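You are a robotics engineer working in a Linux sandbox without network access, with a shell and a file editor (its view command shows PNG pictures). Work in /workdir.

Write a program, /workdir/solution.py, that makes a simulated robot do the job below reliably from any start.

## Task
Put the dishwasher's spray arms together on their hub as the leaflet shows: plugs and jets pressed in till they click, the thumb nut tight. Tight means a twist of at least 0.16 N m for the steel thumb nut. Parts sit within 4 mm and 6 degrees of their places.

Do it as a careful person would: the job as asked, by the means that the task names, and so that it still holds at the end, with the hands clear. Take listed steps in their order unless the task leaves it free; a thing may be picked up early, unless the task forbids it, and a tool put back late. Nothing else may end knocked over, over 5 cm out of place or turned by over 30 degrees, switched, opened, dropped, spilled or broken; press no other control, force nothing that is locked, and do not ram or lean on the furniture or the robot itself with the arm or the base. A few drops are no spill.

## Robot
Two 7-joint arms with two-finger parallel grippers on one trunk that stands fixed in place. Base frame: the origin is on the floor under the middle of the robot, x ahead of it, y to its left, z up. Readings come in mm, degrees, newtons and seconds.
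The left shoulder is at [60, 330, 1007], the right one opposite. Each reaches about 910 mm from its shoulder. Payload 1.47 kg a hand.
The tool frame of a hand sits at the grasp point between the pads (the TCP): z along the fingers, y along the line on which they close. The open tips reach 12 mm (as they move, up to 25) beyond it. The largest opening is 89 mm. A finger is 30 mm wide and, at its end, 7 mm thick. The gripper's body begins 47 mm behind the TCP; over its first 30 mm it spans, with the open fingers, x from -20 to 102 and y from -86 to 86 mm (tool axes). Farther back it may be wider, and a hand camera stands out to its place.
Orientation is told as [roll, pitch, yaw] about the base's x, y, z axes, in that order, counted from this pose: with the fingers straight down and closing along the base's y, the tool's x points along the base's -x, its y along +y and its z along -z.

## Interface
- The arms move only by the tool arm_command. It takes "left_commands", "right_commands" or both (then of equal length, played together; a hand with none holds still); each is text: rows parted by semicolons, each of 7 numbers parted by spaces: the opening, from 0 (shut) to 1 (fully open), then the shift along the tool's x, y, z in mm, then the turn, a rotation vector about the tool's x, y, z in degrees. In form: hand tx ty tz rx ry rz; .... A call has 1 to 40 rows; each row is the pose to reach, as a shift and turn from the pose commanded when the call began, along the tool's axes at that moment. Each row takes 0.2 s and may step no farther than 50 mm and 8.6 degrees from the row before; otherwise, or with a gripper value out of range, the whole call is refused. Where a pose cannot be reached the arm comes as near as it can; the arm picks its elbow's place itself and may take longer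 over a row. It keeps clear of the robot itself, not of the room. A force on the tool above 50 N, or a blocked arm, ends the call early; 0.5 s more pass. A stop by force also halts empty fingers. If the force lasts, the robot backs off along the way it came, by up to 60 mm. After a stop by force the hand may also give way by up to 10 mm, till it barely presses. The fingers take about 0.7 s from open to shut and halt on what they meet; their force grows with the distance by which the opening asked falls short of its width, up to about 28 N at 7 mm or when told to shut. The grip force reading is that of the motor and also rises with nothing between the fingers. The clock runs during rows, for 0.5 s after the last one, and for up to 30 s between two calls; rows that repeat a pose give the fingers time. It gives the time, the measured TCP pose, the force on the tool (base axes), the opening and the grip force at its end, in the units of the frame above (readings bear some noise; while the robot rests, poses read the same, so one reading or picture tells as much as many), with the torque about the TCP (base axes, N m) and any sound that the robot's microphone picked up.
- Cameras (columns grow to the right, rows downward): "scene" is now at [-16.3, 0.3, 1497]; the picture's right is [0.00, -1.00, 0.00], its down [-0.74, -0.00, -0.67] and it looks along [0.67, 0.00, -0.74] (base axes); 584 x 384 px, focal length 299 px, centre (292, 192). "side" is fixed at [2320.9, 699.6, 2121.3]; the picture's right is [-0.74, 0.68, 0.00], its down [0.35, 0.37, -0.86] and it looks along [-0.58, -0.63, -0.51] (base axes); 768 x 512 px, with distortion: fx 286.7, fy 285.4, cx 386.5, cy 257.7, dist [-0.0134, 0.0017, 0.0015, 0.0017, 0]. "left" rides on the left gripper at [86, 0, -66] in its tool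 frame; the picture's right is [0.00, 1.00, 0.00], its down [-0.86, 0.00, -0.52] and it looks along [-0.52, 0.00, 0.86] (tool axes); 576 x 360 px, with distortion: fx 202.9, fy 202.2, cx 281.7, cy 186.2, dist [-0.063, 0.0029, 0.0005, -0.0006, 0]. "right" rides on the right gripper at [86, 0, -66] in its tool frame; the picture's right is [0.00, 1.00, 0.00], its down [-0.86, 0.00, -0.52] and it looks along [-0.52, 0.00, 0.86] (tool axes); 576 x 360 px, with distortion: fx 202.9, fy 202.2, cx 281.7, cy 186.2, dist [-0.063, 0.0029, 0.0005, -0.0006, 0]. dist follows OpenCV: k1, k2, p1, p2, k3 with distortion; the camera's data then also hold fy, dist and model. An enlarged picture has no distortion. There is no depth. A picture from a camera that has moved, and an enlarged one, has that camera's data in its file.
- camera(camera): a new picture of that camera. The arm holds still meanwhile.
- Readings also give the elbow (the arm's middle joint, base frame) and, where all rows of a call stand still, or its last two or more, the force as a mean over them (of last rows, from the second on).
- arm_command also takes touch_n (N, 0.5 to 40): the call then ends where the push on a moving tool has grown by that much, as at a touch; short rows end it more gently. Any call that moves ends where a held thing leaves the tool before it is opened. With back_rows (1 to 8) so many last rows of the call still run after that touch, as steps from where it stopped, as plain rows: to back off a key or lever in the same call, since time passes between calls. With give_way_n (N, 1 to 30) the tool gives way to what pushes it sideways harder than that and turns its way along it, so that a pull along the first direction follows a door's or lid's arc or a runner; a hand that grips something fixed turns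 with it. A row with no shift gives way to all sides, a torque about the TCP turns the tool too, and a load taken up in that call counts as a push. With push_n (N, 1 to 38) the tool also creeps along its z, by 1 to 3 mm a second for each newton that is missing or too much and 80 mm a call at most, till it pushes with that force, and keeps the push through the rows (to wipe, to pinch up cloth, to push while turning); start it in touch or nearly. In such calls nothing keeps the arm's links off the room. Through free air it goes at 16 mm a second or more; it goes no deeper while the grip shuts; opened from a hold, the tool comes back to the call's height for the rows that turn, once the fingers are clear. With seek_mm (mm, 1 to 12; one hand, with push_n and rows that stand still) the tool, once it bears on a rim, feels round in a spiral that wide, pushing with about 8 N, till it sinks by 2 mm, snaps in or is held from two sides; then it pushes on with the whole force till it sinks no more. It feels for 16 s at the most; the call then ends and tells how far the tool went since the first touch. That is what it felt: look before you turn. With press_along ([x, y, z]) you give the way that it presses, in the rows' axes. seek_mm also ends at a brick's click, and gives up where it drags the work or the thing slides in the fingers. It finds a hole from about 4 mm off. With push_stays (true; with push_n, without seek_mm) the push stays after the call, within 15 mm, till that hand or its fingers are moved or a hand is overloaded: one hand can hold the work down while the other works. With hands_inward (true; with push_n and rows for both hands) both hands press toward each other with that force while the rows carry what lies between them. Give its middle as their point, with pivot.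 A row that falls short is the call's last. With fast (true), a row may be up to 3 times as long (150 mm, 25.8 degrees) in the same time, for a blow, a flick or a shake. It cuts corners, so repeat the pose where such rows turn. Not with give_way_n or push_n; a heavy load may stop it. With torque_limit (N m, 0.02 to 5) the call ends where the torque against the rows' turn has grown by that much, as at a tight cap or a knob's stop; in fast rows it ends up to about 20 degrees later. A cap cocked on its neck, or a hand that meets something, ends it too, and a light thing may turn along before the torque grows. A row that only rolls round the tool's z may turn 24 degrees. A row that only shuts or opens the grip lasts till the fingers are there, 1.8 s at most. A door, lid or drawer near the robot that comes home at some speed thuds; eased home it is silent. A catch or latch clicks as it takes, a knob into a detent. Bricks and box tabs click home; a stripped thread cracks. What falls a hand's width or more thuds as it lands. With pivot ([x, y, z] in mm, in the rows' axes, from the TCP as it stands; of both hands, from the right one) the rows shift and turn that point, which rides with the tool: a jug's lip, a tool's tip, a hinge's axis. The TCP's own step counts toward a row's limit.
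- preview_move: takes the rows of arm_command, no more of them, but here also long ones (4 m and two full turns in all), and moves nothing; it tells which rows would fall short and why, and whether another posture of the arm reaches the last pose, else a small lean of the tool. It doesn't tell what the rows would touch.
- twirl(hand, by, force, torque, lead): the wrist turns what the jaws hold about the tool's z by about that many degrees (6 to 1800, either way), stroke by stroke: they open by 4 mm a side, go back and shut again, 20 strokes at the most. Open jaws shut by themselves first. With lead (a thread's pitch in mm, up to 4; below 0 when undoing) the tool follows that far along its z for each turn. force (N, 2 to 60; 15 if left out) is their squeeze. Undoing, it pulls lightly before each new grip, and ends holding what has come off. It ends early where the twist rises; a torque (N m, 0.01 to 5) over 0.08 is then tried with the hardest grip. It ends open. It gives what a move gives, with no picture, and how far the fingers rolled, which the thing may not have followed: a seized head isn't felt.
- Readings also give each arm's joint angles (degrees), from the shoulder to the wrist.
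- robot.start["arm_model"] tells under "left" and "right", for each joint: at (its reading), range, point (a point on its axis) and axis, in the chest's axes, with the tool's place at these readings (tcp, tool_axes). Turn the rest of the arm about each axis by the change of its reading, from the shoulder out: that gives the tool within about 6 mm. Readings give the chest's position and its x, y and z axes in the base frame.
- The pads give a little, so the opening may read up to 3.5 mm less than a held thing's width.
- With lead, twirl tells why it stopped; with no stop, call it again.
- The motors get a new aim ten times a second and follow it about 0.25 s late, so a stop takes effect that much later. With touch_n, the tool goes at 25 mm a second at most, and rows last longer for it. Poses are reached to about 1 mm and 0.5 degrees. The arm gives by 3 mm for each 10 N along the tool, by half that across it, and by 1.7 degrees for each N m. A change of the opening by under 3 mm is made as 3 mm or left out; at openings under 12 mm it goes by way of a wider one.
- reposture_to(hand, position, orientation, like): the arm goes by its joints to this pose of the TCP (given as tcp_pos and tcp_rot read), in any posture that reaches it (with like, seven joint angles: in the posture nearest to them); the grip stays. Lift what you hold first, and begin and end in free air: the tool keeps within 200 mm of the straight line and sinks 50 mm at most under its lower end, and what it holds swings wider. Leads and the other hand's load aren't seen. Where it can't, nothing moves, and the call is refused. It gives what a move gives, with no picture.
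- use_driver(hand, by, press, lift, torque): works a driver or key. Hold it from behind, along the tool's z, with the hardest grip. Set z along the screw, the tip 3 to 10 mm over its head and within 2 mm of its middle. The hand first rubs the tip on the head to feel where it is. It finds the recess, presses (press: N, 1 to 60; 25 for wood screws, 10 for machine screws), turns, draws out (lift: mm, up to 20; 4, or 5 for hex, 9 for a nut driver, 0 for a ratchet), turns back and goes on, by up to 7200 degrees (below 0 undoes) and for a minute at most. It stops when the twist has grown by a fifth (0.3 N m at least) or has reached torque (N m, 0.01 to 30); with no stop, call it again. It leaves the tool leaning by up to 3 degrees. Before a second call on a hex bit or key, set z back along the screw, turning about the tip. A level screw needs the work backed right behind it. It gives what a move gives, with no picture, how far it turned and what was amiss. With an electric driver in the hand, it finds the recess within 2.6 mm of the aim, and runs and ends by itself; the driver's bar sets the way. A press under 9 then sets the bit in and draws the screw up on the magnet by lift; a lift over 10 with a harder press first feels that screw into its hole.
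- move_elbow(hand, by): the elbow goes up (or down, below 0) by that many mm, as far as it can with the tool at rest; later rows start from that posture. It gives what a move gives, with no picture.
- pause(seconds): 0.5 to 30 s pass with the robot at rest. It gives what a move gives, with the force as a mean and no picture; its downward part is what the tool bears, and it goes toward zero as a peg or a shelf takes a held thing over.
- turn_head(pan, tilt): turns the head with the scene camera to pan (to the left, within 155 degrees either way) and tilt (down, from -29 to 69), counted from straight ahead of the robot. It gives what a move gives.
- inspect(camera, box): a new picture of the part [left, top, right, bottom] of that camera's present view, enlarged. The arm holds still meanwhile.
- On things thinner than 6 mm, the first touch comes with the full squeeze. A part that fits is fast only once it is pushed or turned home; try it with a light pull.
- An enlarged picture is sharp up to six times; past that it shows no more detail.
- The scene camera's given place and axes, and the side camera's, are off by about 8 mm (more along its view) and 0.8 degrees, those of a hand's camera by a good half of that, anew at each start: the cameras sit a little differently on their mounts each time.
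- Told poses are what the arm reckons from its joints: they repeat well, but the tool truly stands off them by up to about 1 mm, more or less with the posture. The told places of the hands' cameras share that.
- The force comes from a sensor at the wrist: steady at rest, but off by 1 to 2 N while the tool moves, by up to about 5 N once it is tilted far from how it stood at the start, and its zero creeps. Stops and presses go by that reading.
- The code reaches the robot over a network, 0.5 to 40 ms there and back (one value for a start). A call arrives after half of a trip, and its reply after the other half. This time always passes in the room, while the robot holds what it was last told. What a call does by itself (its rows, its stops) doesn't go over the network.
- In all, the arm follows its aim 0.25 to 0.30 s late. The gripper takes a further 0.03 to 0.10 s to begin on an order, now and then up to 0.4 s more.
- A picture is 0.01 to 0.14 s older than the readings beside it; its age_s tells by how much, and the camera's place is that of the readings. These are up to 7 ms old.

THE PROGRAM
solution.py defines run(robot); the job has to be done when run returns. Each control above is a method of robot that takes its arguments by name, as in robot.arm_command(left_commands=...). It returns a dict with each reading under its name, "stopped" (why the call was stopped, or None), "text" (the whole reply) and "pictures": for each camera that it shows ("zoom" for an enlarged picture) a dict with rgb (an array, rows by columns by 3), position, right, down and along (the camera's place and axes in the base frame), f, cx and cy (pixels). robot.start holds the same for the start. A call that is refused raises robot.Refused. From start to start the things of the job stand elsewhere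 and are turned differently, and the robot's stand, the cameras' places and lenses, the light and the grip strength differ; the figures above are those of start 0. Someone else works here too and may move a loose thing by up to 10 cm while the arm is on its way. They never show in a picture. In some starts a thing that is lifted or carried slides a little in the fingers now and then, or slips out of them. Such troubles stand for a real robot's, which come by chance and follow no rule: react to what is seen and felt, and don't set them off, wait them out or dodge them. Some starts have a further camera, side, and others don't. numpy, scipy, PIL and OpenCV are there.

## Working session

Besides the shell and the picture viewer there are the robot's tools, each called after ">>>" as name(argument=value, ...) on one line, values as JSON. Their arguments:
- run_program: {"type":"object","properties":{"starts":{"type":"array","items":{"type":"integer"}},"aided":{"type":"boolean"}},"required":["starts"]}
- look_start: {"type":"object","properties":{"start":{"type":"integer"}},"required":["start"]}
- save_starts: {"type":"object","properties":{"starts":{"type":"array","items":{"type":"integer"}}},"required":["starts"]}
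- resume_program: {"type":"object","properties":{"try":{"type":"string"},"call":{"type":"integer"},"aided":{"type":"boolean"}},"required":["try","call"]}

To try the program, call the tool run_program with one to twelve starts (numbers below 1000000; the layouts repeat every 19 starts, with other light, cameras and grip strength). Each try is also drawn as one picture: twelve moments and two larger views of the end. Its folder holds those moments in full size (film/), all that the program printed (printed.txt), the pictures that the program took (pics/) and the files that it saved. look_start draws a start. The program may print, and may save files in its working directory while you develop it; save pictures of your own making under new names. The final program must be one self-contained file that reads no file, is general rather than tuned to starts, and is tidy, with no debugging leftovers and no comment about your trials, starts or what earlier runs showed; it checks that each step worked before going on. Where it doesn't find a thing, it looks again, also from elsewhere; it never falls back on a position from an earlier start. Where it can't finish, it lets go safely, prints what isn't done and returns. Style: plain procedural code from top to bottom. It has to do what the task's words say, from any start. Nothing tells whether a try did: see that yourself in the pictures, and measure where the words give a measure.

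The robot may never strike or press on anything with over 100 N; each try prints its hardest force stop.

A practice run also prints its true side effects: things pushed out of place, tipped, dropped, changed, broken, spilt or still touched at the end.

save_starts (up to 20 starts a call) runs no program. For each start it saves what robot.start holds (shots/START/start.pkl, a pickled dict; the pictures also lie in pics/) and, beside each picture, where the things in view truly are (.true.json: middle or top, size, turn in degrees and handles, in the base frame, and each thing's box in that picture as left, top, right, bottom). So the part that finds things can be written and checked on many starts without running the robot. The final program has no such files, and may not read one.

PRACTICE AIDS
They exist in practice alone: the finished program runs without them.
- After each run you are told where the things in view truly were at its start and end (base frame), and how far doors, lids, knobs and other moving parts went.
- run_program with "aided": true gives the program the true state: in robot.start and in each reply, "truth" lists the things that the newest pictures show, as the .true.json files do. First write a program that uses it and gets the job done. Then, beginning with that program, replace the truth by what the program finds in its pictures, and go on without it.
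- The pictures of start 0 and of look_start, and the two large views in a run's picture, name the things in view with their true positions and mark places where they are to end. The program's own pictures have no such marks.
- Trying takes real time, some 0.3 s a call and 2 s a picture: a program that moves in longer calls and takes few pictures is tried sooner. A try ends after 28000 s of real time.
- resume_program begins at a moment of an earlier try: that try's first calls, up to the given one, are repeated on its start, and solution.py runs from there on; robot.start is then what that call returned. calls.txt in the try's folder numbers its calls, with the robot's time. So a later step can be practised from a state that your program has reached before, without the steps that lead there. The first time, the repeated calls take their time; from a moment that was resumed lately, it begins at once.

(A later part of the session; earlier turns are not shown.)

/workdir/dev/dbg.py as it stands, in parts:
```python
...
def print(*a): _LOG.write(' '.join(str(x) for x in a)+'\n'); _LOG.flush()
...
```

>>> run_program(starts=[700001,701002,702003,703004,704005,705006,706007,707008,708009,709010,710011,711012], aided=false)

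```text
start 700001: the program ran to its end; ended at 858 s after 627 calls; force stops 0; side effects: none; picture: runs/046_start700001/film.png
truly, at the start (base frame, mm): spray arm hub middle [761.0, 236.0, 805.0], turned -90.0 degrees; bearing ring middle [601.0, -70.0, 750.0], turned -7.0 degrees; thick wash arm middle [606.0, 275.0, 763.0], turned -88.0 degrees; thin rinse arm middle [536.0, 273.0, 762.0], turned -88.0 degrees; end plug middle [662.0, -79.0, 761.0], turned -7.0 degrees; end plug middle [654.0, -148.0, 761.0], turned 173.0 degrees; blue rinse jet middle [725.0, -86.0, 758.0], turned -7.0 degrees; blue rinse jet middle [771.0, -162.0, 758.0], turned -7.0 degrees; yellow rinse jet middle [717.0, -156.0, 758.0], turned -7.0 degrees; yellow rinse jet middle [779.0, -93.0, 758.0], turned -7.0 degrees; steel thumb nut middle [592.0, -143.0, 753.0], turned -7.0 degrees; spray arm tray middle [572.0, 274.0, 747.0], turned -88.0 degrees
truly, at the end (base frame, mm): spray arm hub middle [743.0, 91.0, 805.0], turned -87.0 degrees; bearing ring middle [743.0, 91.0, 781.0], turned -5.0 degrees; thick wash arm middle [744.0, 91.0, 806.0], turned -87.0 degrees; thin rinse arm middle [744.0, 91.0, 843.0], turned -88.0 degrees; end plug middle [732.0, 299.0, 806.0], turned -177.0 degrees; end plug middle [757.0, -117.0, 806.0], turned 3.0 degrees; blue rinse jet middle [750.0, -79.0, 859.0], turned -37.0 degrees; blue rinse jet middle [737.0, 261.0, 859.0], turned -2.0 degrees; yellow rinse jet middle [741.0, 171.0, 859.0], turned -10.0 degrees; yellow rinse jet middle [747.0, 11.0, 859.0], turned -28.0 degrees; steel thumb nut middle [743.0, 91.0, 871.0], turned -36.0 degrees; spray arm tray middle [572.0, 274.0, 747.0], turned -88.0 degrees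; jet tray middle [691.0, -119.0, 747.0], turned -97.0 degrees

start 701002: the program ran to its end; ended at 854 s after 622 calls; force stops 0; side effects: none; picture: runs/046_start701002/film.png
truly, at the start (base frame, mm): spray arm hub middle [765.0, 197.0, 805.0], turned -94.0 degrees; bearing ring middle [580.0, -202.0, 750.0], turned 0.0 degrees; thick wash arm middle [606.0, 161.0, 763.0], turned -90.0 degrees; thin rinse arm middle [536.0, 161.0, 762.0], turned -90.0 degrees; end plug middle [642.0, -204.0, 761.0], turned 0.0 degrees; end plug middle [642.0, -273.0, 761.0], turned -179.0 degrees; blue rinse jet middle [705.0, -203.0, 758.0], turned 0.0 degrees; blue rinse jet middle [760.0, -273.0, 758.0], turned 0.0 degrees; yellow rinse jet middle [705.0, -273.0, 758.0], turned 0.0 degrees; yellow rinse jet middle [760.0, -203.0, 758.0], turned 0.0 degrees; steel thumb nut middle [580.0, -276.0, 753.0], turned 0.0 degrees; jet tray middle [675.0, -238.0, 747.0], turned -90.0 degrees; spray arm tray middle [572.0, 161.0, 747.0], turned -90.0 degrees
truly, at the end (base frame, mm): spray arm hub middle [736.0, 90.0, 805.0], turned -88.0 degrees; bearing ring middle [737.0, 90.0, 781.0], turned 11.0 degrees; thick wash arm middle [737.0, 90.0, 806.0], turned -90.0 degrees; thin rinse arm middle [737.0, 90.0, 843.0], turned -91.0 degrees; end plug middle [736.0, 299.0, 806.0], turned -180.0 degrees; end plug middle [738.0, -119.0, 806.0], turned 0.0 degrees; blue rinse jet middle [740.0, 260.0, 859.0], turned 0.0 degrees; blue rinse jet middle [733.0, -80.0, 859.0], turned -17.0 degrees; yellow rinse jet middle [738.0, 170.0, 859.0], turned 7.0 degrees; yellow rinse jet middle [735.0, 10.0, 859.0], turned -17.0 degrees; steel thumb nut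 middle [736.0, 90.0, 871.0], turned -18.0 degrees; jet tray middle [677.0, -240.0, 747.0], turned -90.0 degrees; spray arm tray middle [572.0, 161.0, 747.0], turned -90.0 degrees

start 702003: the program ran to its end; ended at 847 s after 627 calls; force stops 0; side effects: none; picture: runs/046_start702003/film.png
truly, at the start (base frame, mm): spray arm hub middle [774.0, 89.0, 805.0], turned -83.0 degrees; bearing ring middle [554.0, -294.0, 750.0], turned 24.0 degrees; thick wash arm middle [607.0, 103.0, 763.0], turned -90.0 degrees; thin rinse arm middle [537.0, 104.0, 762.0], turned -90.0 degrees; end plug middle [611.0, -271.0, 761.0], turned 24.0 degrees; end plug middle [640.0, -334.0, 761.0], turned -156.0 degrees; blue rinse jet middle [669.0, -244.0, 758.0], turned 24.0 degrees; blue rinse jet middle [748.0, -285.0, 758.0], turned 24.0 degrees; yellow rinse jet middle [697.0, -308.0, 758.0], turned 24.0 degrees; yellow rinse jet middle [719.0, -222.0, 758.0], turned 24.0 degrees; steel thumb nut middle [584.0, -362.0, 753.0], turned 24.0 degrees; spray arm tray middle [573.0, 104.0, 747.0], turned -90.0 degrees; jet tray middle [656.0, -289.0, 747.0], turned -66.0 degrees
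truly, at the end (base frame, mm): spray arm hub middle [748.0, 88.0, 805.0], turned -82.0 degrees; bearing ring middle [748.0, 87.0, 781.0], turned 47.0 degrees; thick wash arm middle [748.0, 88.0, 806.0], turned -90.0 degrees; thin rinse arm middle [748.0, 87.0, 843.0], turned -90.0 degrees; end plug middle [747.0, 296.0, 806.0], turned -180.0 degrees; end plug middle [750.0, -121.0, 806.0], turned 0.0 degrees; blue rinse jet middle [749.0, 257.0, 859.0], turned 28.0 degrees; blue rinse jet middle [747.0, -83.0, 859.0], turned 7.0 degrees; yellow rinse jet middle [748.0, 7.0, 859.0], turned 17.0 degrees; yellow rinse jet middle [748.0, 167.0, 859.0], turned 21.0 degrees; steel thumb nut middle [748.0, 88.0, 871.0], turned 5.0 degrees; jet tray middle [656.0, -289.0, 747.0], turned -66.0 degrees; spray arm tray middle [573.0, 104.0, 747.0], turned -90.0 degrees
the thumb nut: the nut is not where it was

start 703004: the program ran to its end; ended at 846 s after 626 calls; force stops 0; side effects: none; picture: runs/046_start703004/film.png
truly, at the start (base frame, mm): spray arm hub middle [765.0, 196.0, 805.0], turned -99.0 degrees; bearing ring middle [526.0, -57.0, 750.0], turned -2.0 degrees; thick wash arm middle [597.0, 299.0, 763.0], turned -91.0 degrees; thin rinse arm middle [527.0, 301.0, 762.0], turned -91.0 degrees; end plug middle [588.0, -61.0, 761.0], turned -2.0 degrees; end plug middle [586.0, -130.0, 761.0], turned 179.0 degrees; blue rinse jet middle [651.0, -62.0, 758.0], turned -2.0 degrees; blue rinse jet middle [704.0, -134.0, 758.0], turned -2.0 degrees; yellow rinse jet middle [649.0, -132.0, 758.0], turned -2.0 degrees; yellow rinse jet middle [706.0, -64.0, 758.0], turned -2.0 degrees; steel thumb nut middle [524.0, -131.0,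 753.0], turned -2.0 degrees; spray arm tray middle [563.0, 300.0, 747.0], turned -91.0 degrees; jet tray middle [620.0, -97.0, 747.0], turned -92.0 degrees
truly, at the end (base frame, mm): spray arm hub middle [729.0, 89.0, 805.0], turned -100.0 degrees; bearing ring middle [729.0, 89.0, 781.0], turned 0.0 degrees; thick wash arm middle [730.0, 89.0, 806.0], turned -90.0 degrees; thin rinse arm middle [730.0, 88.0, 843.0], turned -90.0 degrees; end plug middle [729.0, 298.0, 806.0], turned -180.0 degrees; end plug middle [732.0, -120.0, 806.0], turned 0.0 degrees; blue rinse jet middle [731.0, -82.0, 859.0], turned -38.0 degrees; blue rinse jet middle [729.0, 258.0, 859.0], turned -2.0 degrees; yellow rinse jet middle [729.0, 168.0, 859.0], turned -12.0 degrees; yellow rinse jet middle [730.0, 8.0, 859.0], turned -23.0 degrees; steel thumb nut middle [729.0, 89.0, 871.0], turned -29.0 degrees; spray arm tray middle [563.0, 300.0, 747.0], turned -91.0 degrees; jet tray middle [620.0, -96.0, 747.0], turned -91.0 degrees

start 704005: the program ran to its end; ended at 841 s after 622 calls; force stops 0; side effects: none; picture: runs/046_start704005/film.png
truly, at the start (base frame, mm): spray arm hub middle [763.0, 179.0, 805.0], turned -94.0 degrees; bearing ring middle [551.0, -183.0, 750.0], turned 1.0 degrees; thick wash arm middle [601.0, 184.0, 763.0], turned -93.0 degrees; thin rinse arm middle [531.0, 187.0, 762.0], turned -93.0 degrees; end plug middle [613.0, -184.0, 761.0], turned 1.0 degrees; end plug middle [613.0, -253.0, 761.0], turned -179.0 degrees; blue rinse jet middle [676.0, -183.0, 758.0], turned 1.0 degrees; blue rinse jet middle [731.0, -253.0, 758.0], turned 1.0 degrees; yellow rinse jet middle [676.0, -253.0, 758.0], turned 1.0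 degrees; yellow rinse jet middle [731.0, -183.0, 758.0], turned 1.0 degrees; steel thumb nut middle [551.0, -257.0, 753.0], turned 1.0 degrees; jet tray middle [646.0, -219.0, 747.0], turned -89.0 degrees; spray arm tray middle [567.0, 185.0, 747.0], turned -93.0 degrees
truly, at the end (base frame, mm): spray arm hub middle [732.0, 86.0, 805.0], turned -89.0 degrees; bearing ring middle [733.0, 86.0, 781.0], turned 9.0 degrees; thick wash arm middle [733.0, 86.0, 806.0], turned -92.0 degrees; thin rinse arm middle [732.0, 85.0, 843.0], turned -92.0 degrees; end plug middle [740.0, 294.0, 806.0], turned 178.0 degrees; end plug middle [725.0, -123.0, 806.0], turned -2.0 degrees; blue rinse jet middle [737.0, 255.0, 859.0], turned -4.0 degrees; blue rinse jet middle [727.0, -85.0, 859.0], turned -23.0 degrees; yellow rinse jet middle [735.0, 165.0, 859.0], turned -3.0 degrees; yellow rinse jet middle [730.0, 5.0, 859.0], turned -20.0 degrees; steel thumb nut middle [732.0, 86.0, 871.0], turned -20.0 degrees; spray arm tray middle [567.0, 185.0, 747.0], turned -93.0 degrees; jet tray middle [646.0, -219.0, 747.0], turned -89.0 degrees

start 705006: the program ran to its end; ended at 833 s after 627 calls; force stops 0; side effects: none; picture: runs/046_start705006/film.png
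truly, at the start (base frame, mm): spray arm hub middle [773.0, 129.0, 805.0], turned -94.0 degrees; bearing ring middle [577.0, -181.0, 750.0], turned -10.0 degrees; thick wash arm middle [605.0, 157.0, 763.0], turned -90.0 degrees; thin rinse arm middle [535.0, 158.0, 762.0], turned -90.0 degrees; end plug middle [638.0, -194.0, 761.0], turned -11.0 degrees; end plug middle [626.0, -262.0, 761.0], turned 170.0 degrees; blue rinse jet middle [700.0, -205.0, 758.0], turned -10.0 degrees; blue rinse jet middle [741.0, -284.0, 758.0], turned -10.0 degrees; yellow rinse jet middle [687.0, -274.0, 758.0], turned -10.0 degrees; yellow rinse jet middle [754.0, -215.0, 758.0], turned -10.0 degrees; steel thumb nut middle [564.0, -254.0, 753.0], turned -10.0 degrees; spray arm tray middle [571.0, 158.0, 747.0], turned -90.0 degrees; jet tray middle [664.0, -234.0, 747.0], turned -100.0 degrees
truly, at the end (base frame, mm): spray arm hub middle [740.0, 86.0, 805.0], turned -90.0 degrees; bearing ring middle [740.0, 86.0, 781.0], turned 8.0 degrees; thick wash arm middle [741.0, 86.0, 806.0], turned -90.0 degrees; thin rinse arm middle [741.0, 86.0, 843.0], turned -91.0 degrees; end plug middle [740.0, 295.0, 806.0], turned -180.0 degrees; end plug middle [741.0, -123.0, 806.0], turned 0.0 degrees; blue rinse jet middle [744.0, 256.0, 859.0], turned -5.0 degrees; blue rinse jet middle [738.0, -84.0, 859.0], turned -29.0 degrees; yellow rinse jet middle [742.0, 166.0, 859.0], turned -11.0 degrees; yellow rinse jet middle [739.0, 6.0, 859.0], turned -27.0 degrees; steel thumb nut middle [740.0, 86.0, 871.0], turned -29.0 degrees; jet tray middle [664.0, -233.0, 747.0], turned -100.0 degrees; spray arm tray middle [571.0, 158.0, 747.0], turned -90.0 degrees

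start 706007: the program ran to its end; ended at 882 s after 641 calls; force stops 0; side effects: none; picture: runs/046_start706007/film.png
truly, at the start (base frame, mm): spray arm hub middle [768.0, 110.0, 805.0], turned -97.0 degrees; bearing ring middle [595.0, -185.0, 750.0], turned 0.0 degrees; thick wash arm middle [606.0, 211.0, 763.0], turned -93.0 degrees; thin rinse arm middle [536.0, 214.0, 762.0], turned -93.0 degrees; end plug middle [657.0, -188.0, 761.0], turned -1.0 degrees; end plug middle [656.0, -257.0, 761.0], turned 180.0 degrees; blue rinse jet middle [720.0, -188.0, 758.0], turned 0.0 degrees; blue rinse jet middle [774.0, -258.0, 758.0], turned 0.0 degrees; yellow rinse jet middle [719.0, -258.0, 758.0], turned 0.0 degrees; yellow rinse jet middle [775.0, -188.0, 758.0], turned 0.0 degrees; steel thumb nut middle [594.0, -259.0, 753.0], turned 0.0 degrees; spray arm tray middle [572.0, 213.0, 747.0], turned -93.0 degrees; jet tray middle [690.0, -222.0, 747.0], turned -90.0 degrees
truly, at the end (base frame, mm): spray arm hub middle [742.0, 86.0, 805.0], turned -94.0 degrees; bearing ring middle [741.0, 85.0, 781.0], turned 12.0 degrees; thick wash arm middle [742.0, 86.0, 806.0], turned -92.0 degrees; thin rinse arm middle [742.0, 86.0, 843.0], turned -93.0 degrees; end plug middle [750.0, 294.0, 806.0], turned 178.0 degrees; end plug middle [734.0, -123.0, 806.0], turned -2.0 degrees; blue rinse jet middle [751.0, 255.0, 859.0], turned -4.0 degrees; blue rinse jet middle [734.0, -84.0, 859.0], turned -23.0 degrees; yellow rinse jet middle [746.0, 165.0, 859.0], turned -5.0 degrees; yellow rinse jet middle [738.0, 6.0, 859.0], turned -22.0 degrees; steel thumb nut middle [742.0, 86.0, 871.0], turned -19.0 degrees; spray arm tray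 middle [572.0, 213.0, 747.0], turned -93.0 degrees; jet tray middle [691.0, -223.0, 747.0], turned -91.0 degrees

start 707008: the program ran to its end; ended at 888 s after 629 calls; force stops 0; side effects: none; picture: runs/046_start707008/film.png
truly, at the start (base frame, mm): spray arm hub middle [768.0, 185.0, 805.0], turned -98.0 degrees; bearing ring middle [604.0, -180.0, 750.0], turned -2.0 degrees; thick wash arm middle [600.0, 190.0, 763.0], turned -93.0 degrees; thin rinse arm middle [530.0, 193.0, 762.0], turned -93.0 degrees; end plug middle [666.0, -185.0, 761.0], turned -2.0 degrees; end plug middle [663.0, -254.0, 761.0], turned 178.0 degrees; blue rinse jet middle [729.0, -188.0, 758.0], turned -2.0 degrees; blue rinse jet middle [781.0, -260.0, 758.0], turned -2.0 degrees; yellow rinse jet middle [726.0, -258.0, 758.0], turned -2.0 degrees; yellow rinse jet middle [784.0, -190.0, 758.0], turned -2.0 degrees; steel thumb nut middle [601.0, -254.0, 753.0], turned -2.0 degrees; spray arm tray middle [566.0, 191.0, 747.0], turned -93.0 degrees
truly, at the end (base frame, mm): spray arm hub middle [730.0, 88.0, 805.0], turned -95.0 degrees; bearing ring middle [731.0, 88.0, 781.0], turned 10.0 degrees; thick wash arm middle [731.0, 88.0, 806.0], turned -92.0 degrees; thin rinse arm middle [731.0, 88.0, 843.0], turned -93.0 degrees; end plug middle [738.0, 296.0, 806.0], turned 178.0 degrees; end plug middle [724.0, -121.0, 806.0], turned -2.0 degrees; blue rinse jet middle [739.0, 258.0, 859.0], turned -3.0 degrees; blue rinse jet middle [723.0, -82.0, 859.0], turned -24.0 degrees; yellow rinse jet middle [735.0, 168.0, 859.0], turned -5.0 degrees; yellow rinse jet middle [727.0, 8.0, 859.0], turned -24.0 degrees; steel thumb nut middle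 [730.0, 88.0, 871.0], turned -95.0 degrees; spray arm tray middle [566.0, 191.0, 747.0], turned -93.0 degrees; jet tray middle [699.0, -221.0, 747.0], turned -92.0 degrees

start 708009: the program ran to its end; ended at 887 s after 634 calls; force stops 0; side effects: none; picture: runs/046_start708009/film.png
truly, at the start (base frame, mm): spray arm hub middle [771.0, 193.0, 805.0], turned -99.0 degrees; bearing ring middle [567.0, -200.0, 750.0], turned 16.0 degrees; thick wash arm middle [602.0, 224.0, 763.0], turned -93.0 degrees; thin rinse arm middle [532.0, 228.0, 762.0], turned -93.0 degrees; end plug middle [627.0, -186.0, 761.0], turned 16.0 degrees; end plug middle [646.0, -252.0, 761.0], turned -164.0 degrees; blue rinse jet middle [688.0, -168.0, 758.0], turned 16.0 degrees; blue rinse jet middle [760.0, -221.0, 758.0], turned 16.0 degrees; yellow rinse jet middle [707.0, -236.0, 758.0], turned 16.0 degrees; yellow rinse jet middle [741.0, -153.0, 758.0], turned 16.0 degrees; steel thumb nut middle [587.0, -272.0, 753.0], turned 16.0 degrees; spray arm tray middle [568.0, 226.0, 747.0], turned -93.0 degrees; jet tray middle [668.0, -210.0, 747.0], turned -74.0 degrees
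truly, at the end (base frame, mm): spray arm hub middle [733.0, 89.0, 805.0], turned -97.0 degrees; bearing ring middle [734.0, 89.0, 781.0], turned 37.0 degrees; thick wash arm middle [734.0, 89.0, 806.0], turned -92.0 degrees; thin rinse arm middle [734.0, 89.0, 843.0], turned -94.0 degrees; end plug middle [742.0, 298.0, 806.0], turned 178.0 degrees; end plug middle [726.0, -119.0, 806.0], turned -2.0 degrees; blue rinse jet middle [746.0, 259.0, 859.0], turned 10.0 degrees; blue rinse jet middle [723.0, -81.0, 859.0], turned -12.0 degrees; yellow rinse jet middle [740.0, 169.0, 859.0], turned 12.0 degrees; yellow rinse jet middle [729.0, 9.0, 859.0], turned -7.0 degrees; steel thumb nut middle [733.0, 89.0, 871.0], turned 0.0 degrees; spray arm tray middle [568.0, 226.0, 747.0], turned -93.0 degrees; jet tray middle [668.0, -210.0, 747.0], turned -74.0 degrees

start 709010: the program ran to its end; ended at 841 s after 619 calls; force stops 0; side effects: none; picture: runs/046_start709010/film.png
truly, at the start (base frame, mm): spray arm hub middle [759.0, 129.0, 805.0], turned -87.0 degrees; bearing ring middle [553.0, -102.0, 750.0], turned -4.0 degrees; thick wash arm middle [603.0, 240.0, 763.0], turned -92.0 degrees; thin rinse arm middle [533.0, 243.0, 762.0], turned -92.0 degrees; end plug middle [615.0, -109.0, 761.0], turned -4.0 degrees; end plug middle [610.0, -178.0, 761.0], turned 176.0 degrees; blue rinse jet middle [677.0, -113.0, 758.0], turned -4.0 degrees; blue rinse jet middle [727.0, -187.0, 758.0], turned -4.0 degrees; yellow rinse jet middle [672.0, -183.0, 758.0], turned -4.0 degrees; yellow rinse jet middle [732.0, -117.0, 758.0], turned -4.0 degrees; steel thumb nut middle [548.0, -176.0, 753.0], turned -4.0 degrees; spray arm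 tray middle [569.0, 242.0, 747.0], turned -92.0 degrees; jet tray middle [645.0, -146.0, 747.0], turned -94.0 degrees
truly, at the end (base frame, mm): spray arm hub middle [738.0, 86.0, 805.0], turned -91.0 degrees; bearing ring middle [739.0, 85.0, 781.0], turned 2.0 degrees; thick wash arm middle [739.0, 86.0, 806.0], turned -91.0 degrees; thin rinse arm middle [739.0, 85.0, 843.0], turned -91.0 degrees; end plug middle [743.0, 295.0, 806.0], turned 179.0 degrees; end plug middle [735.0, -123.0, 806.0], turned -1.0 degrees; blue rinse jet middle [743.0, 255.0, 859.0], turned -8.0 degrees; blue rinse jet middle [734.0, -85.0, 859.0], turned -30.0 degrees; yellow rinse jet middle [741.0, 165.0, 859.0], turned -11.0 degrees; yellow rinse jet middle [736.0, 5.0, 859.0], turned -28.0 degrees; steel thumb nut middle [738.0, 86.0, 871.0], turned -32.0 degrees; spray arm tray middle [569.0, 242.0, 747.0], turned -92.0 degrees; jet tray middle [645.0, -146.0, 747.0], turned -94.0 degrees

start 710011: the program ran to its end; ended at 819 s after 609 calls; force stops 0; side effects: none; picture: runs/046_start710011/film.png
truly, at the start (base frame, mm): spray arm hub middle [777.0, 122.0, 805.0], turned -91.0 degrees; bearing ring middle [600.0, -178.0, 750.0], turned -1.0 degrees; thick wash arm middle [592.0, 141.0, 763.0], turned -91.0 degrees; thin rinse arm middle [522.0, 143.0, 762.0], turned -91.0 degrees; end plug middle [662.0, -181.0, 761.0], turned -1.0 degrees; end plug middle [661.0, -250.0, 761.0], turned 179.0 degrees; blue rinse jet middle [725.0, -182.0, 758.0], turned -1.0 degrees; blue rinse jet middle [779.0, -254.0, 758.0], turned -1.0 degrees; yellow rinse jet middle [724.0, -252.0, 758.0], turned -1.0 degrees; yellow rinse jet middle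 [780.0, -184.0, 758.0], turned -1.0 degrees; steel thumb nut middle [599.0, -252.0, 753.0], turned -1.0 degrees; spray arm tray middle [558.0, 142.0, 747.0], turned -91.0 degrees; jet tray middle [695.0, -217.0, 747.0], turned -91.0 degrees
truly, at the end (base frame, mm): spray arm hub middle [733.0, 83.0, 805.0], turned -89.0 degrees; bearing ring middle [734.0, 83.0, 781.0], turned 16.0 degrees; thick wash arm middle [734.0, 83.0, 806.0], turned -91.0 degrees; thin rinse arm middle [733.0, 83.0, 843.0], turned -91.0 degrees; end plug middle [737.0, 292.0, 806.0], turned 179.0 degrees; end plug middle [731.0, -126.0, 806.0], turned -1.0 degrees; blue rinse jet middle [736.0, 253.0, 859.0], turned 0.0 degrees; blue rinse jet middle [730.0, -87.0, 859.0], turned -22.0 degrees; yellow rinse jet middle [735.0, 163.0, 859.0], turned -3.0 degrees; yellow rinse jet middle [732.0, 3.0, 859.0], turned -20.0 degrees; steel thumb nut middle [733.0, 83.0, 871.0], turned -20.0 degrees; spray arm tray middle [558.0, 142.0, 747.0], turned -91.0 degrees; jet tray middle [695.0, -217.0, 747.0], turned -91.0 degrees

start 711012: the program ran to its end; ended at 825 s after 621 calls; force stops 0; side effects: none; picture: runs/046_start711012/film.png
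truly, at the start (base frame, mm): spray arm hub middle [765.0, 189.0, 805.0], turned -93.0 degrees; bearing ring middle [597.0, -190.0, 750.0], turned -6.0 degrees; thick wash arm middle [599.0, 200.0, 763.0], turned -88.0 degrees; thin rinse arm middle [529.0, 197.0, 762.0], turned -88.0 degrees; end plug middle [658.0, -199.0, 761.0], turned -6.0 degrees; end plug middle [651.0, -267.0, 761.0], turned 174.0 degrees; blue rinse jet middle [721.0, -205.0, 758.0], turned -6.0 degrees; blue rinse jet middle [768.0, -280.0, 758.0], turned -6.0 degrees; yellow rinse jet middle [714.0, -274.0, 758.0], turned -6.0 degrees; yellow rinse jet middle [776.0, -211.0, 758.0], turned -6.0 degrees; steel thumb nut middle [589.0, -263.0, 753.0], turned -6.0 degrees; spray arm tray middle [565.0, 198.0, 747.0], turned -88.0 degrees; jet tray middle [687.0, -237.0, 747.0], turned -96.0 degrees
truly, at the end (base frame, mm): spray arm hub middle [738.0, 88.0, 805.0], turned -89.0 degrees; bearing ring middle [738.0, 87.0, 781.0], turned 8.0 degrees; thick wash arm middle [738.0, 88.0, 806.0], turned -88.0 degrees; thin rinse arm middle [738.0, 88.0, 843.0], turned -87.0 degrees; end plug middle [730.0, 296.0, 806.0], turned -178.0 degrees; end plug middle [747.0, -121.0, 806.0], turned 2.0 degrees; blue rinse jet middle [730.0, 258.0, 859.0], turned 0.0 degrees; blue rinse jet middle [745.0, -82.0, 859.0], turned -27.0 degrees; yellow rinse jet middle [734.0, 168.0, 859.0], turned -4.0 degrees; yellow rinse jet middle [741.0, 8.0, 859.0], turned -20.0 degrees; steel thumb nut middle [738.0, 88.0, 871.0], turned -26.0 degrees; spray arm tray middle [565.0, 198.0, 747.0], turned -88.0 degrees; jet tray middle [687.0, -236.0, 747.0], turned -96.0 degrees
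```

```bash
cd /workdir; cmp solution.py bak/final_046.py && echo same; for d in runs/046*; do echo "$d: $(cat $d/printed.txt | tr '\n' ';')"; done; ls runs/046_start700001; tail -75 runs/046_start700001/calls.txt | cut -c1-220 | head -50; cat dev/cl.py
```

```text
same
runs/046_start700001: 
runs/046_start701002: 
runs/046_start702003: the thumb nut: the nut is not where it was;
runs/046_start703004: 
runs/046_start704005: 
runs/046_start705006: 
runs/046_start706007: 
runs/046_start707008: 
runs/046_start708009: 
runs/046_start709010: 
runs/046_start710011: 
runs/046_start711012: 
calls.txt
film
film.png
pics
printed.txt
solution.py
553 720.6 s arm_command
554 722.5 s arm_command
555 726.4 s arm_command
556 727.4 s arm_command
557 730.7 s arm_command
558 732.0 s arm_command
559 736.0 s arm_command
560 736.9 s arm_command
561 740.3 s arm_command
562 741.2 s arm_command
563 745.2 s arm_command
564 746.1 s arm_command
565 749.5 s arm_command
566 750.4 s arm_command
567 754.4 s arm_command
568 755.3 s arm_command
569 758.7 s arm_command
570 760.6 s arm_command
571 764.5 s arm_command
572 765.5 s arm_command
573 768.8 s arm_command
574 770.0 s arm_command
575 773.9 s arm_command
576 775.3 s arm_command
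577 778.6 s arm_command
578 779.8 s arm_command
579 783.7 s arm_command
580 784.7 s arm_command
581 788.0 s arm_command
582 789.2 s arm_command
583 793.1 s arm_command
584 794.1 s arm_command
585 797.4 s arm_command
586 798.6 s arm_command
587 802.5 s arm_command
588 803.5 s arm_command
589 806.8 s arm_command
590 808.0 s arm_command
591 809.9 s arm_command
592 810.8 s arm_command
593 812.0 s arm_command
594 813.5 s arm_command
595 814.6 s arm_command
596 815.8 s arm_command
597 816.9 s arm_command
598 818.1 s arm_command
599 819.2 s arm_command
600 820.4 s arm_command
601 821.3 s arm_command
602 822.5 s arm_command
import sys,itertools
L=[l.split() for l in open(sys.argv[1]+'/calls.txt') if l[0].isdigit()]
a,b=int(sys.argv[2]),int(sys.argv[3])
out=[]
for k,g in itertools.groupby([l for l in L if a<=int(l[0])<=b],key=lambda l:l[3]):
    g=list(g); out.append(f"{g[0][0]}:{k[:3]}x{len(g)}")
print(' '.join(out))
```

View /workdir/runs/046_start707008/film.png

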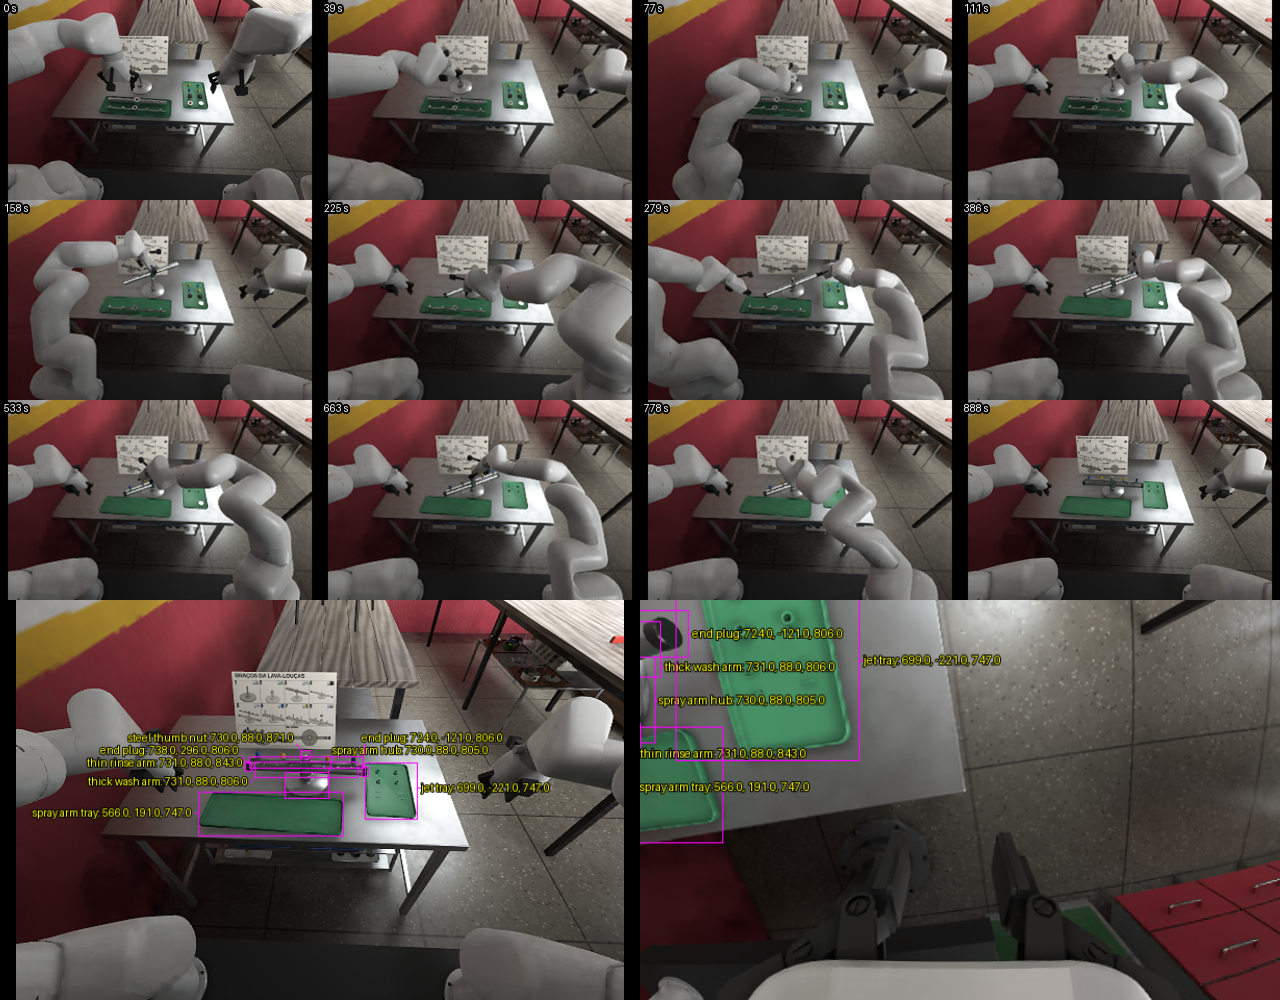

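```bash
cd /workdir && python3 dev/cl.py runs/046_start702003 425 490; ls runs/046_start702003/pics | grep png | awk -F_ '$1>425 && $1<490' | tr '\n' ' '; cat dev/mm.py
```

```text
425:repx1 426:armx1 427:insx1 428:repx1 429:armx1 430:insx1 431:armx4 435:insx1 436:armx1 437:repx2 439:armx1 440:insx1 441:armx2 443:insx1 444:armx7 451:insx1 452:armx7 459:repx2 461:armx1 462:insx2 464:repx2 466:armx1 467:insx1 468:armx1 469:insx1 470:armx1 471:repx1 472:armx1 473:insx2 475:repx2 477:armx1 478:insx1 479:repx1 480:armx1 481:insx1 482:armx4 486:insx1 487:armx1 488:repx2 490:armx1
428_zoom.png 431_zoom.png 436_zoom.png 443_zoom.png 446_zoom.png 454_zoom.png 466_zoom.png 467_zoom.png 471_zoom.png 474_zoom.png 479_zoom.png 484_zoom.png 488_zoom.png import sys
from PIL import Image, ImageDraw
d=sys.argv[1]; n=sys.argv[2:]
W,H=432,270; C=4
M=Image.new('RGB',(W*C,H*((len(n)+C-1)//C)))
for i,k in enumerate(n):
    im=Image.open(f'{d}/pics/{k}_zoom.png').convert('RGB').resize((W,H)); ImageDraw.Draw(im).text((5,5),k,fill='red')
    M.paste(im,((i%C)*W,(i//C)*H))
M.save('/tmp/m.png')
```

```bash
cd /workdir && python3 dev/mm.py runs/046_start702003 466 467 471 474 479 484 488; ls runs/046_start702003/pics | grep png | awk -F_ '$1>=488 && $1<520' | tr '\n' ' '
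```

```text
488_zoom.png 496_zoom.png 507_zoom.png 508_zoom.png 513_zoom.png 515_zoom.png 519_zoom.png 
```

View /tmp/m.png

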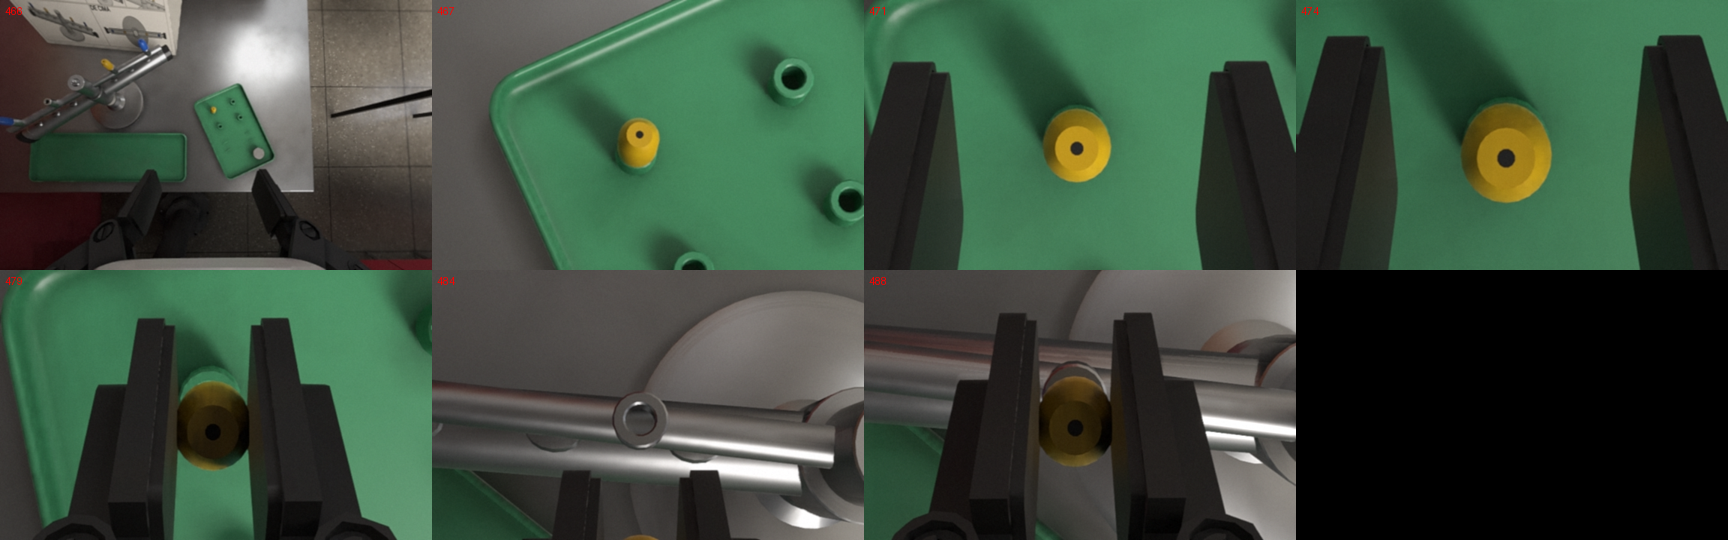

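```bash
cd /workdir && ls runs/046_start702003/pics | grep png | awk -F_ '$1>=505 && $1<560' | tr '\n' ' '; python3 dev/mm.py runs/046_start702003 $(ls runs/046_start702003/pics | grep png | awk -F_ '$1>=505 && $1<560 {print $1}' | head -8)
```

```text
507_zoom.png 508_zoom.png 513_zoom.png 515_zoom.png 519_zoom.png 520_zoom.png 524_zoom.png 527_zoom.png 532_zoom.png 537_zoom.png 538_zoom.png 542_zoom.png 
```

View /tmp/m.png

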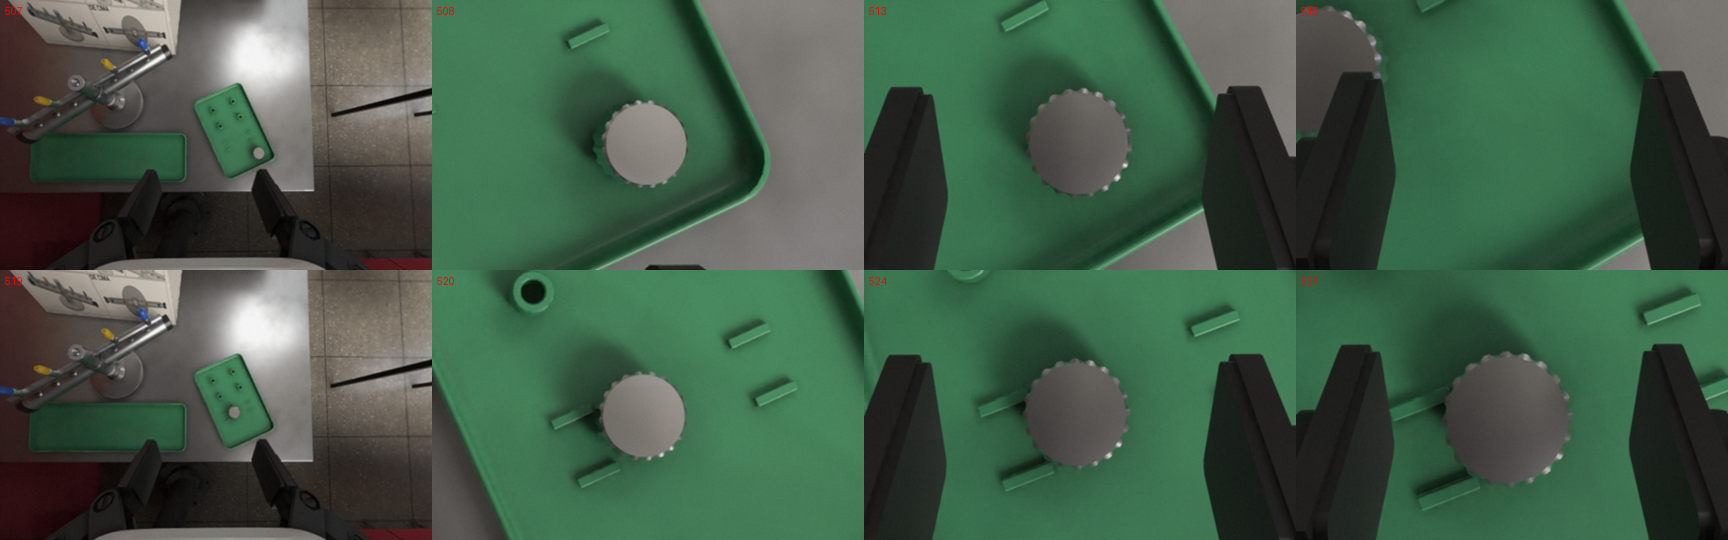

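```bash
cd /workdir && cat src/20_fit.py; grep -niE "start [0-9]|trial|earlier|debug|todo|run [0-9]|practice|aided" solution.py; python3 -c "print([ (700001+1001*k, (700001+1001*k)%19) for k in range(12,24)])"
```

```text
# ---------------------------------------------------------------- fitting shapes to pictures

def placed(shape, p, R):
    """A shape's drums, moved by p and R."""
    return [(p + R @ foot, R @ axis, length, radius) for foot, axis, length, radius in shape]


def hidden(points, eye, drums):
    """Which points have one of the drums between them and the eye."""
    result = np.zeros(len(points), bool)
    sight = eye - points
    for foot, axis, length, radius in drums:
        if length < 1:
            continue
        height, climb = (points - foot) @ axis, sight @ axis + 1e-9
        off, drift = points - foot - np.outer(height, axis), sight - np.outer(climb, axis)
        a, b = (drift * drift).sum(1) + 1e-9, (off * drift).sum(1)
        root = np.sqrt(np.maximum(b * b - a * ((off * off).sum(1) - (radius - 0.25) ** 2), 0))
        ends = np.sort([(0.25 - height) / climb, (length - 0.25 - height) / climb], axis=0)
        enter = np.maximum(np.maximum((-b - root) / a, ends[0]), 0)
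        result |= enter < np.minimum(np.minimum((root - b) / a, ends[1]), 1)
    return result


def outline(drums, eye, screens, spacing):
    """Points and tangents of the rims and flanks of the drums that the eye can see."""
    points, tangents = [], []
    for foot, axis, length, radius in drums:
        across = np.cross(axis, eye - foot) + 1e-9
        across /= np.linalg.norm(across)
        facing = np.cross(across, axis)
        count = int(np.clip(2 * np.pi * radius / spacing, 12, 80))
        angles = (np.arange(count)[:, None] + 0.5) * 2 * np.pi / count
        for height in {0, length}:
            points.append(foot + height * axis + radius * (np.cos(angles) * facing + np.sin(angles) * across))
            tangents.append(np.cos(angles) * across - np.sin(angles) * facing)
        near = radius / ((eye - foot) @ facing + 1e-9)
        if length > 4 and near < 0.9:
            count = int(np.clip(length / spacing / 2, 2, 100))
            heights = (np.arange(count)[:, None] + 0.5) * length / count
            for side in (-across, across):
                points.append(foot + heights * axis + radius * (near * facing + np.sqrt(1 - near * near) * side))
                tangents.append(np.tile(axis, (count, 1)))
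    points, tangents = np.vstack(points), np.vstack(tangents)
    seen = ~hidden(points, eye, list(drums) + list(screens))
    return points[seen], tangents[seen]


def project(view, points):
    d = (points - view['eye']) @ view['axes'].T
    return view['centre'] + view['f'] * d[..., :2] / np.maximum(d[..., 2:], 1.0)


def in_picture(view, points):
    pixels = project(view, points)
    return ((pixels > 0) & (pixels < view['free'].shape[::-1])).all(-1)


def sight_point(view, pixel, z):
    """Where the line of sight through a pixel meets the height z."""
    ray = np.append((pixel - view['centre']) / view['f'], 1.0) @ view['axes']
    return view['eye'] + ray * (z - view['eye'][2]) / min(ray[2], -0.01)


def pixel_size(view, point):
    return max((point - view['eye']) @ view['axes'][2], 30.0) / view['f']


def normals_in(view, points, tangents):
    along = project(view, points + 0.1 * tangents) - project(view, points)
    return along[:, ::-1] * [1, -1] / (np.linalg.norm(along, axis=1, keepdims=True) + 1e-9)


def sample(image, pixels):
    """The image's values at these pixels; zero outside it."""
    flat = (pixels.reshape(-1, pixels.shape[-2], 2) - 0.5).astype(np.float32)
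    return cv2.remap(image, flat, None, cv2.INTER_LINEAR).reshape(pixels.shape[:-1] + image.shape[2:])


def edge_field(view, blur):
    """Per pixel: the strength (0 to 1) of the edge there, as a vector at twice its normal's angle."""
    blur = max(0.7, round(blur * 2) / 2)
    if blur not in view['fields']:
        image = cv2.GaussianBlur(view['tone'], (0, 0), blur)
        gx, gy = (cv2.Sobel(image, -1, dx, 1 - dx, scale=0.125) for dx in (1, 0))
        xx, xy, yy = (gx * gx).sum(2), (gx * gy).sum(2), (gy * gy).sum(2)
        floor = 4 * np.median(xx + yy) + (0.012 / blur) ** 2
        view['fields'][blur] = np.dstack([xx - yy, 2 * xy]) / (xx + yy + floor)[..., None]
    return view['fields'][blur]


def sweep(view, shape, p, R, reach, step, screens=(), plane=(X, Y)):
    """Slides a shape's outline over a grid round p. Gives the places and how well each lies on edges."""
    points, tangents = outline(placed(shape, p, R), view['eye'], screens, 3 * step)
    ticks = np.arange(-(reach // step), reach // step + 1) * step
    shifts = ticks[:, None, None] * plane[0] + ticks[None, :, None] * plane[1]
    inside = in_picture(view, points)
    if inside.sum() < 4:
        return p + shifts, np.zeros(shifts.shape[:2])
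    points, tangents = points[inside], tangents[inside]
    n = normals_in(view, points, tangents)
    doubled = np.column_stack([n[:, 0] ** 2 - n[:, 1] ** 2, 2 * n[:, 0] * n[:, 1]])
    pixels = project(view, points + shifts[:, :, None])
    free = sample(view['free'], pixels)
    match = (sample(edge_field(view, 0.6 * step / pixel_size(view, p)), pixels) * doubled).sum(-1) * free
    return p + shifts, match.sum(-1) / np.maximum(free.sum(-1), 0.6 * len(points))


def likeliest(view, shape, poses, reach, step, screens=(), plane=(X, Y)):
    """Sweeps round several poses. Gives the best (p, R) of each, the best of all first."""
    results = []
    for p, R in poses:
        places, scores = sweep(view, shape, p, R, reach, step, screens, plane)
        results.append((scores.max(), places.reshape(-1, 3)[scores.argmax()], R))
    return [result[1:] for result in sorted(results, key=lambda result: -result[0])]


def best(results):
    """Of several fits (quality, p, R), the one of the highest quality."""
    return max(results, key=lambda result: result[0])


def find_edges(view, points, tangents, span):
    """Per outline point: its pixel, its normal, the way to the nearest clear edge, and that edge's strength."""
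    pixels, normals = project(view, points), normals_in(view, points, tangents)
    ticks = np.arange(-np.ceil(2 * span) - 3, np.ceil(2 * span) + 4) / 2
    probes = pixels[:, None] + normals[:, None] * ticks[:, None]
    sideways = normals[:, None, ::-1] * [1.5, -1.5]
    profile = sum(sample(view['smooth'], probes + k * sideways) for k in (-1, 0, 1)) / 3
    slope = np.linalg.norm(profile[:, 4:] - profile[:, :-4], axis=2) / 2
    ticks = ticks[2:-2]
    middle = slope[:, 1:-1]
    peaks = (middle >= slope[:, :-2]) & (middle > slope[:, 2:])
    pick = (peaks * middle * np.exp(-1.2 * (ticks[1:-1] / span) ** 2)).argmax(1)
    row = np.arange(len(points))
    before, top, after = slope[row, pick], middle[row, pick], slope[row, pick + 2]
    way = ticks[pick + 1] + 0.25 * np.clip((after - before) / (2 * top - before - after + 1e-9), -1, 1)
    strength = peaks[row, pick] * top ** 2 / (top ** 2 + view['grain'] ** 2)
    return pixels, normals, way, strength


def fit(view, shape, p, R, freedom, screens=(), frame=np.eye(3), span=2.5):
    """Pulls a shape onto the picture's edges. Gives (quality, p, R).

    freedom tells how far it may plausibly shift along (mm) and turn about (degrees) the frame's axes;
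    quality is the share of its outline that ends up on an edge."""
    freedom, total, quality = np.array(freedom, float), np.zeros(6), 0.0
    size = pixel_size(view, p)
    for reach in (span, span, 0.7 * span, 0.45 * span, 0.8, 0.8, 0.6, 0.6):
        points, tangents = outline(placed(shape, p, R), view['eye'], screens, 7 * size)
        count = in_picture(view, points).sum()
        free = sample(view['free'], project(view, points)) > 0.9 if count else []
        if np.sum(free) < 12:
            return 0.0, p, R
        points, tangents = points[free], tangents[free]
        reach = max(reach / size, 2.0)
        pixels, normals, way, strength = find_edges(view, points, tangents, reach)
        motions = list(frame.T) + [np.cross(axis, points - p) * np.pi / 180 for axis in frame.T]
        slopes = np.column_stack([((project(view, points + 0.1 * m) - pixels) * normals).sum(1) * 10
                                  for m in motions]) * freedom
        change = np.zeros(6)
        for _ in range(4):
            weight = strength / (1 + ((way - slopes @ change) / (0.4 * reach)) ** 2) ** 2 * (size / 0.6) ** 2
            change = np.linalg.solve(slopes.T @ (slopes * weight[:, None]) + np.eye(6),
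                                     slopes.T @ (weight * way) - total)
        total += change
        p, R = p + frame @ (change * freedom)[:3], turn(frame @ (change * freedom)[3:], 1) @ R
        close = np.exp(-((way - slopes @ change) / max(0.5 / size, 1.0)) ** 2)
        quality = (strength * close).sum() / max(len(points), 0.5 * count)
    return quality, p, R


def make_view(picture, correction):
    """Readies a picture for fitting, with the camera's place corrected."""
    axes = np.array([picture['right'], picture['down'], picture['along']], float)
    tone = np.sqrt(np.asarray(picture['rgb'], np.float32) / 255 + 0.01)
    smooth = cv2.GaussianBlur(tone, (0, 0), 1.0)
    return {'eye': np.array(picture['position'], float) + correction[:3] @ axes,
            'axes': turn(correction[3:], 1).T @ axes, 'f': picture['f'],
            'centre': np.array([picture['cx'], picture['cy']]), 'rgb': picture['rgb'], 'tone': tone,
            'smooth': smooth, 'fields': {}, 'free': np.ones(tone.shape[:2], np.float32),
            'grain': 0.003 + 1.2 * np.median(np.linalg.norm(smooth[2:] - smooth[:-2], axis=2))}


def block_out(view, points):
    """Marks the hull of these points as a part of the picture that shows nothing of the table."""
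    cv2.fillConvexPoly(view['free'], cv2.convexHull(project(view, points).astype(np.int32)), 0.0)


def block_hand(view, p, R, width):
    tip = tip_length(width)
    boxes = [(-20, 25, -90, 90, -80, -47)]
    for side in (-1, 1):
        for x, inner, outer, front in ((15.5, -0.5, 8, 0.5), (15.5, 4, 14, -14), (15, 2, 40, -36)):
            boxes.append((-x, x, side * (width / 2 + inner), side * (width / 2 + outer), -50, tip + front))
    for box in boxes:
        corners = np.array([[x, y, z] for x in box[0:2] for y in box[2:4] for z in box[4:6]], float)
        block_out(view, p + corners @ R.T)


def solve_mount(sightings):
    """From one point's fits in many views: the camera's shift and turn on its mount, the point, the misfit."""
    def misses(unknown):
        result = []
        for eye, axes, point in sightings:
            told = axes @ (point - eye)
            miss = turn(unknown[3:6], 1) @ told + unknown[:3] - axes @ (unknown[6:] - eye)
            ray = told / np.linalg.norm(told)
            result.append((miss - 0.8 * ray * (miss @ ray)) / 0.4)
        return np.concatenate(result + [unknown[:3] / 4, unknown[3:6] / 0.45])
    solved = least_squares(misses, np.append(np.zeros(6), sightings[0][2]), loss='soft_l1', f_scale=2.0)
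    return solved.x[:6], solved.x[6:], 0.4 * np.abs(solved.fun[:-6]).max()
[(712013, 7), (713014, 1), (714015, 14), (715016, 8), (716017, 2), (717018, 15), (718019, 9), (719020, 3), (720021, 16), (721022, 10), (722023, 4), (723024, 17)]
```

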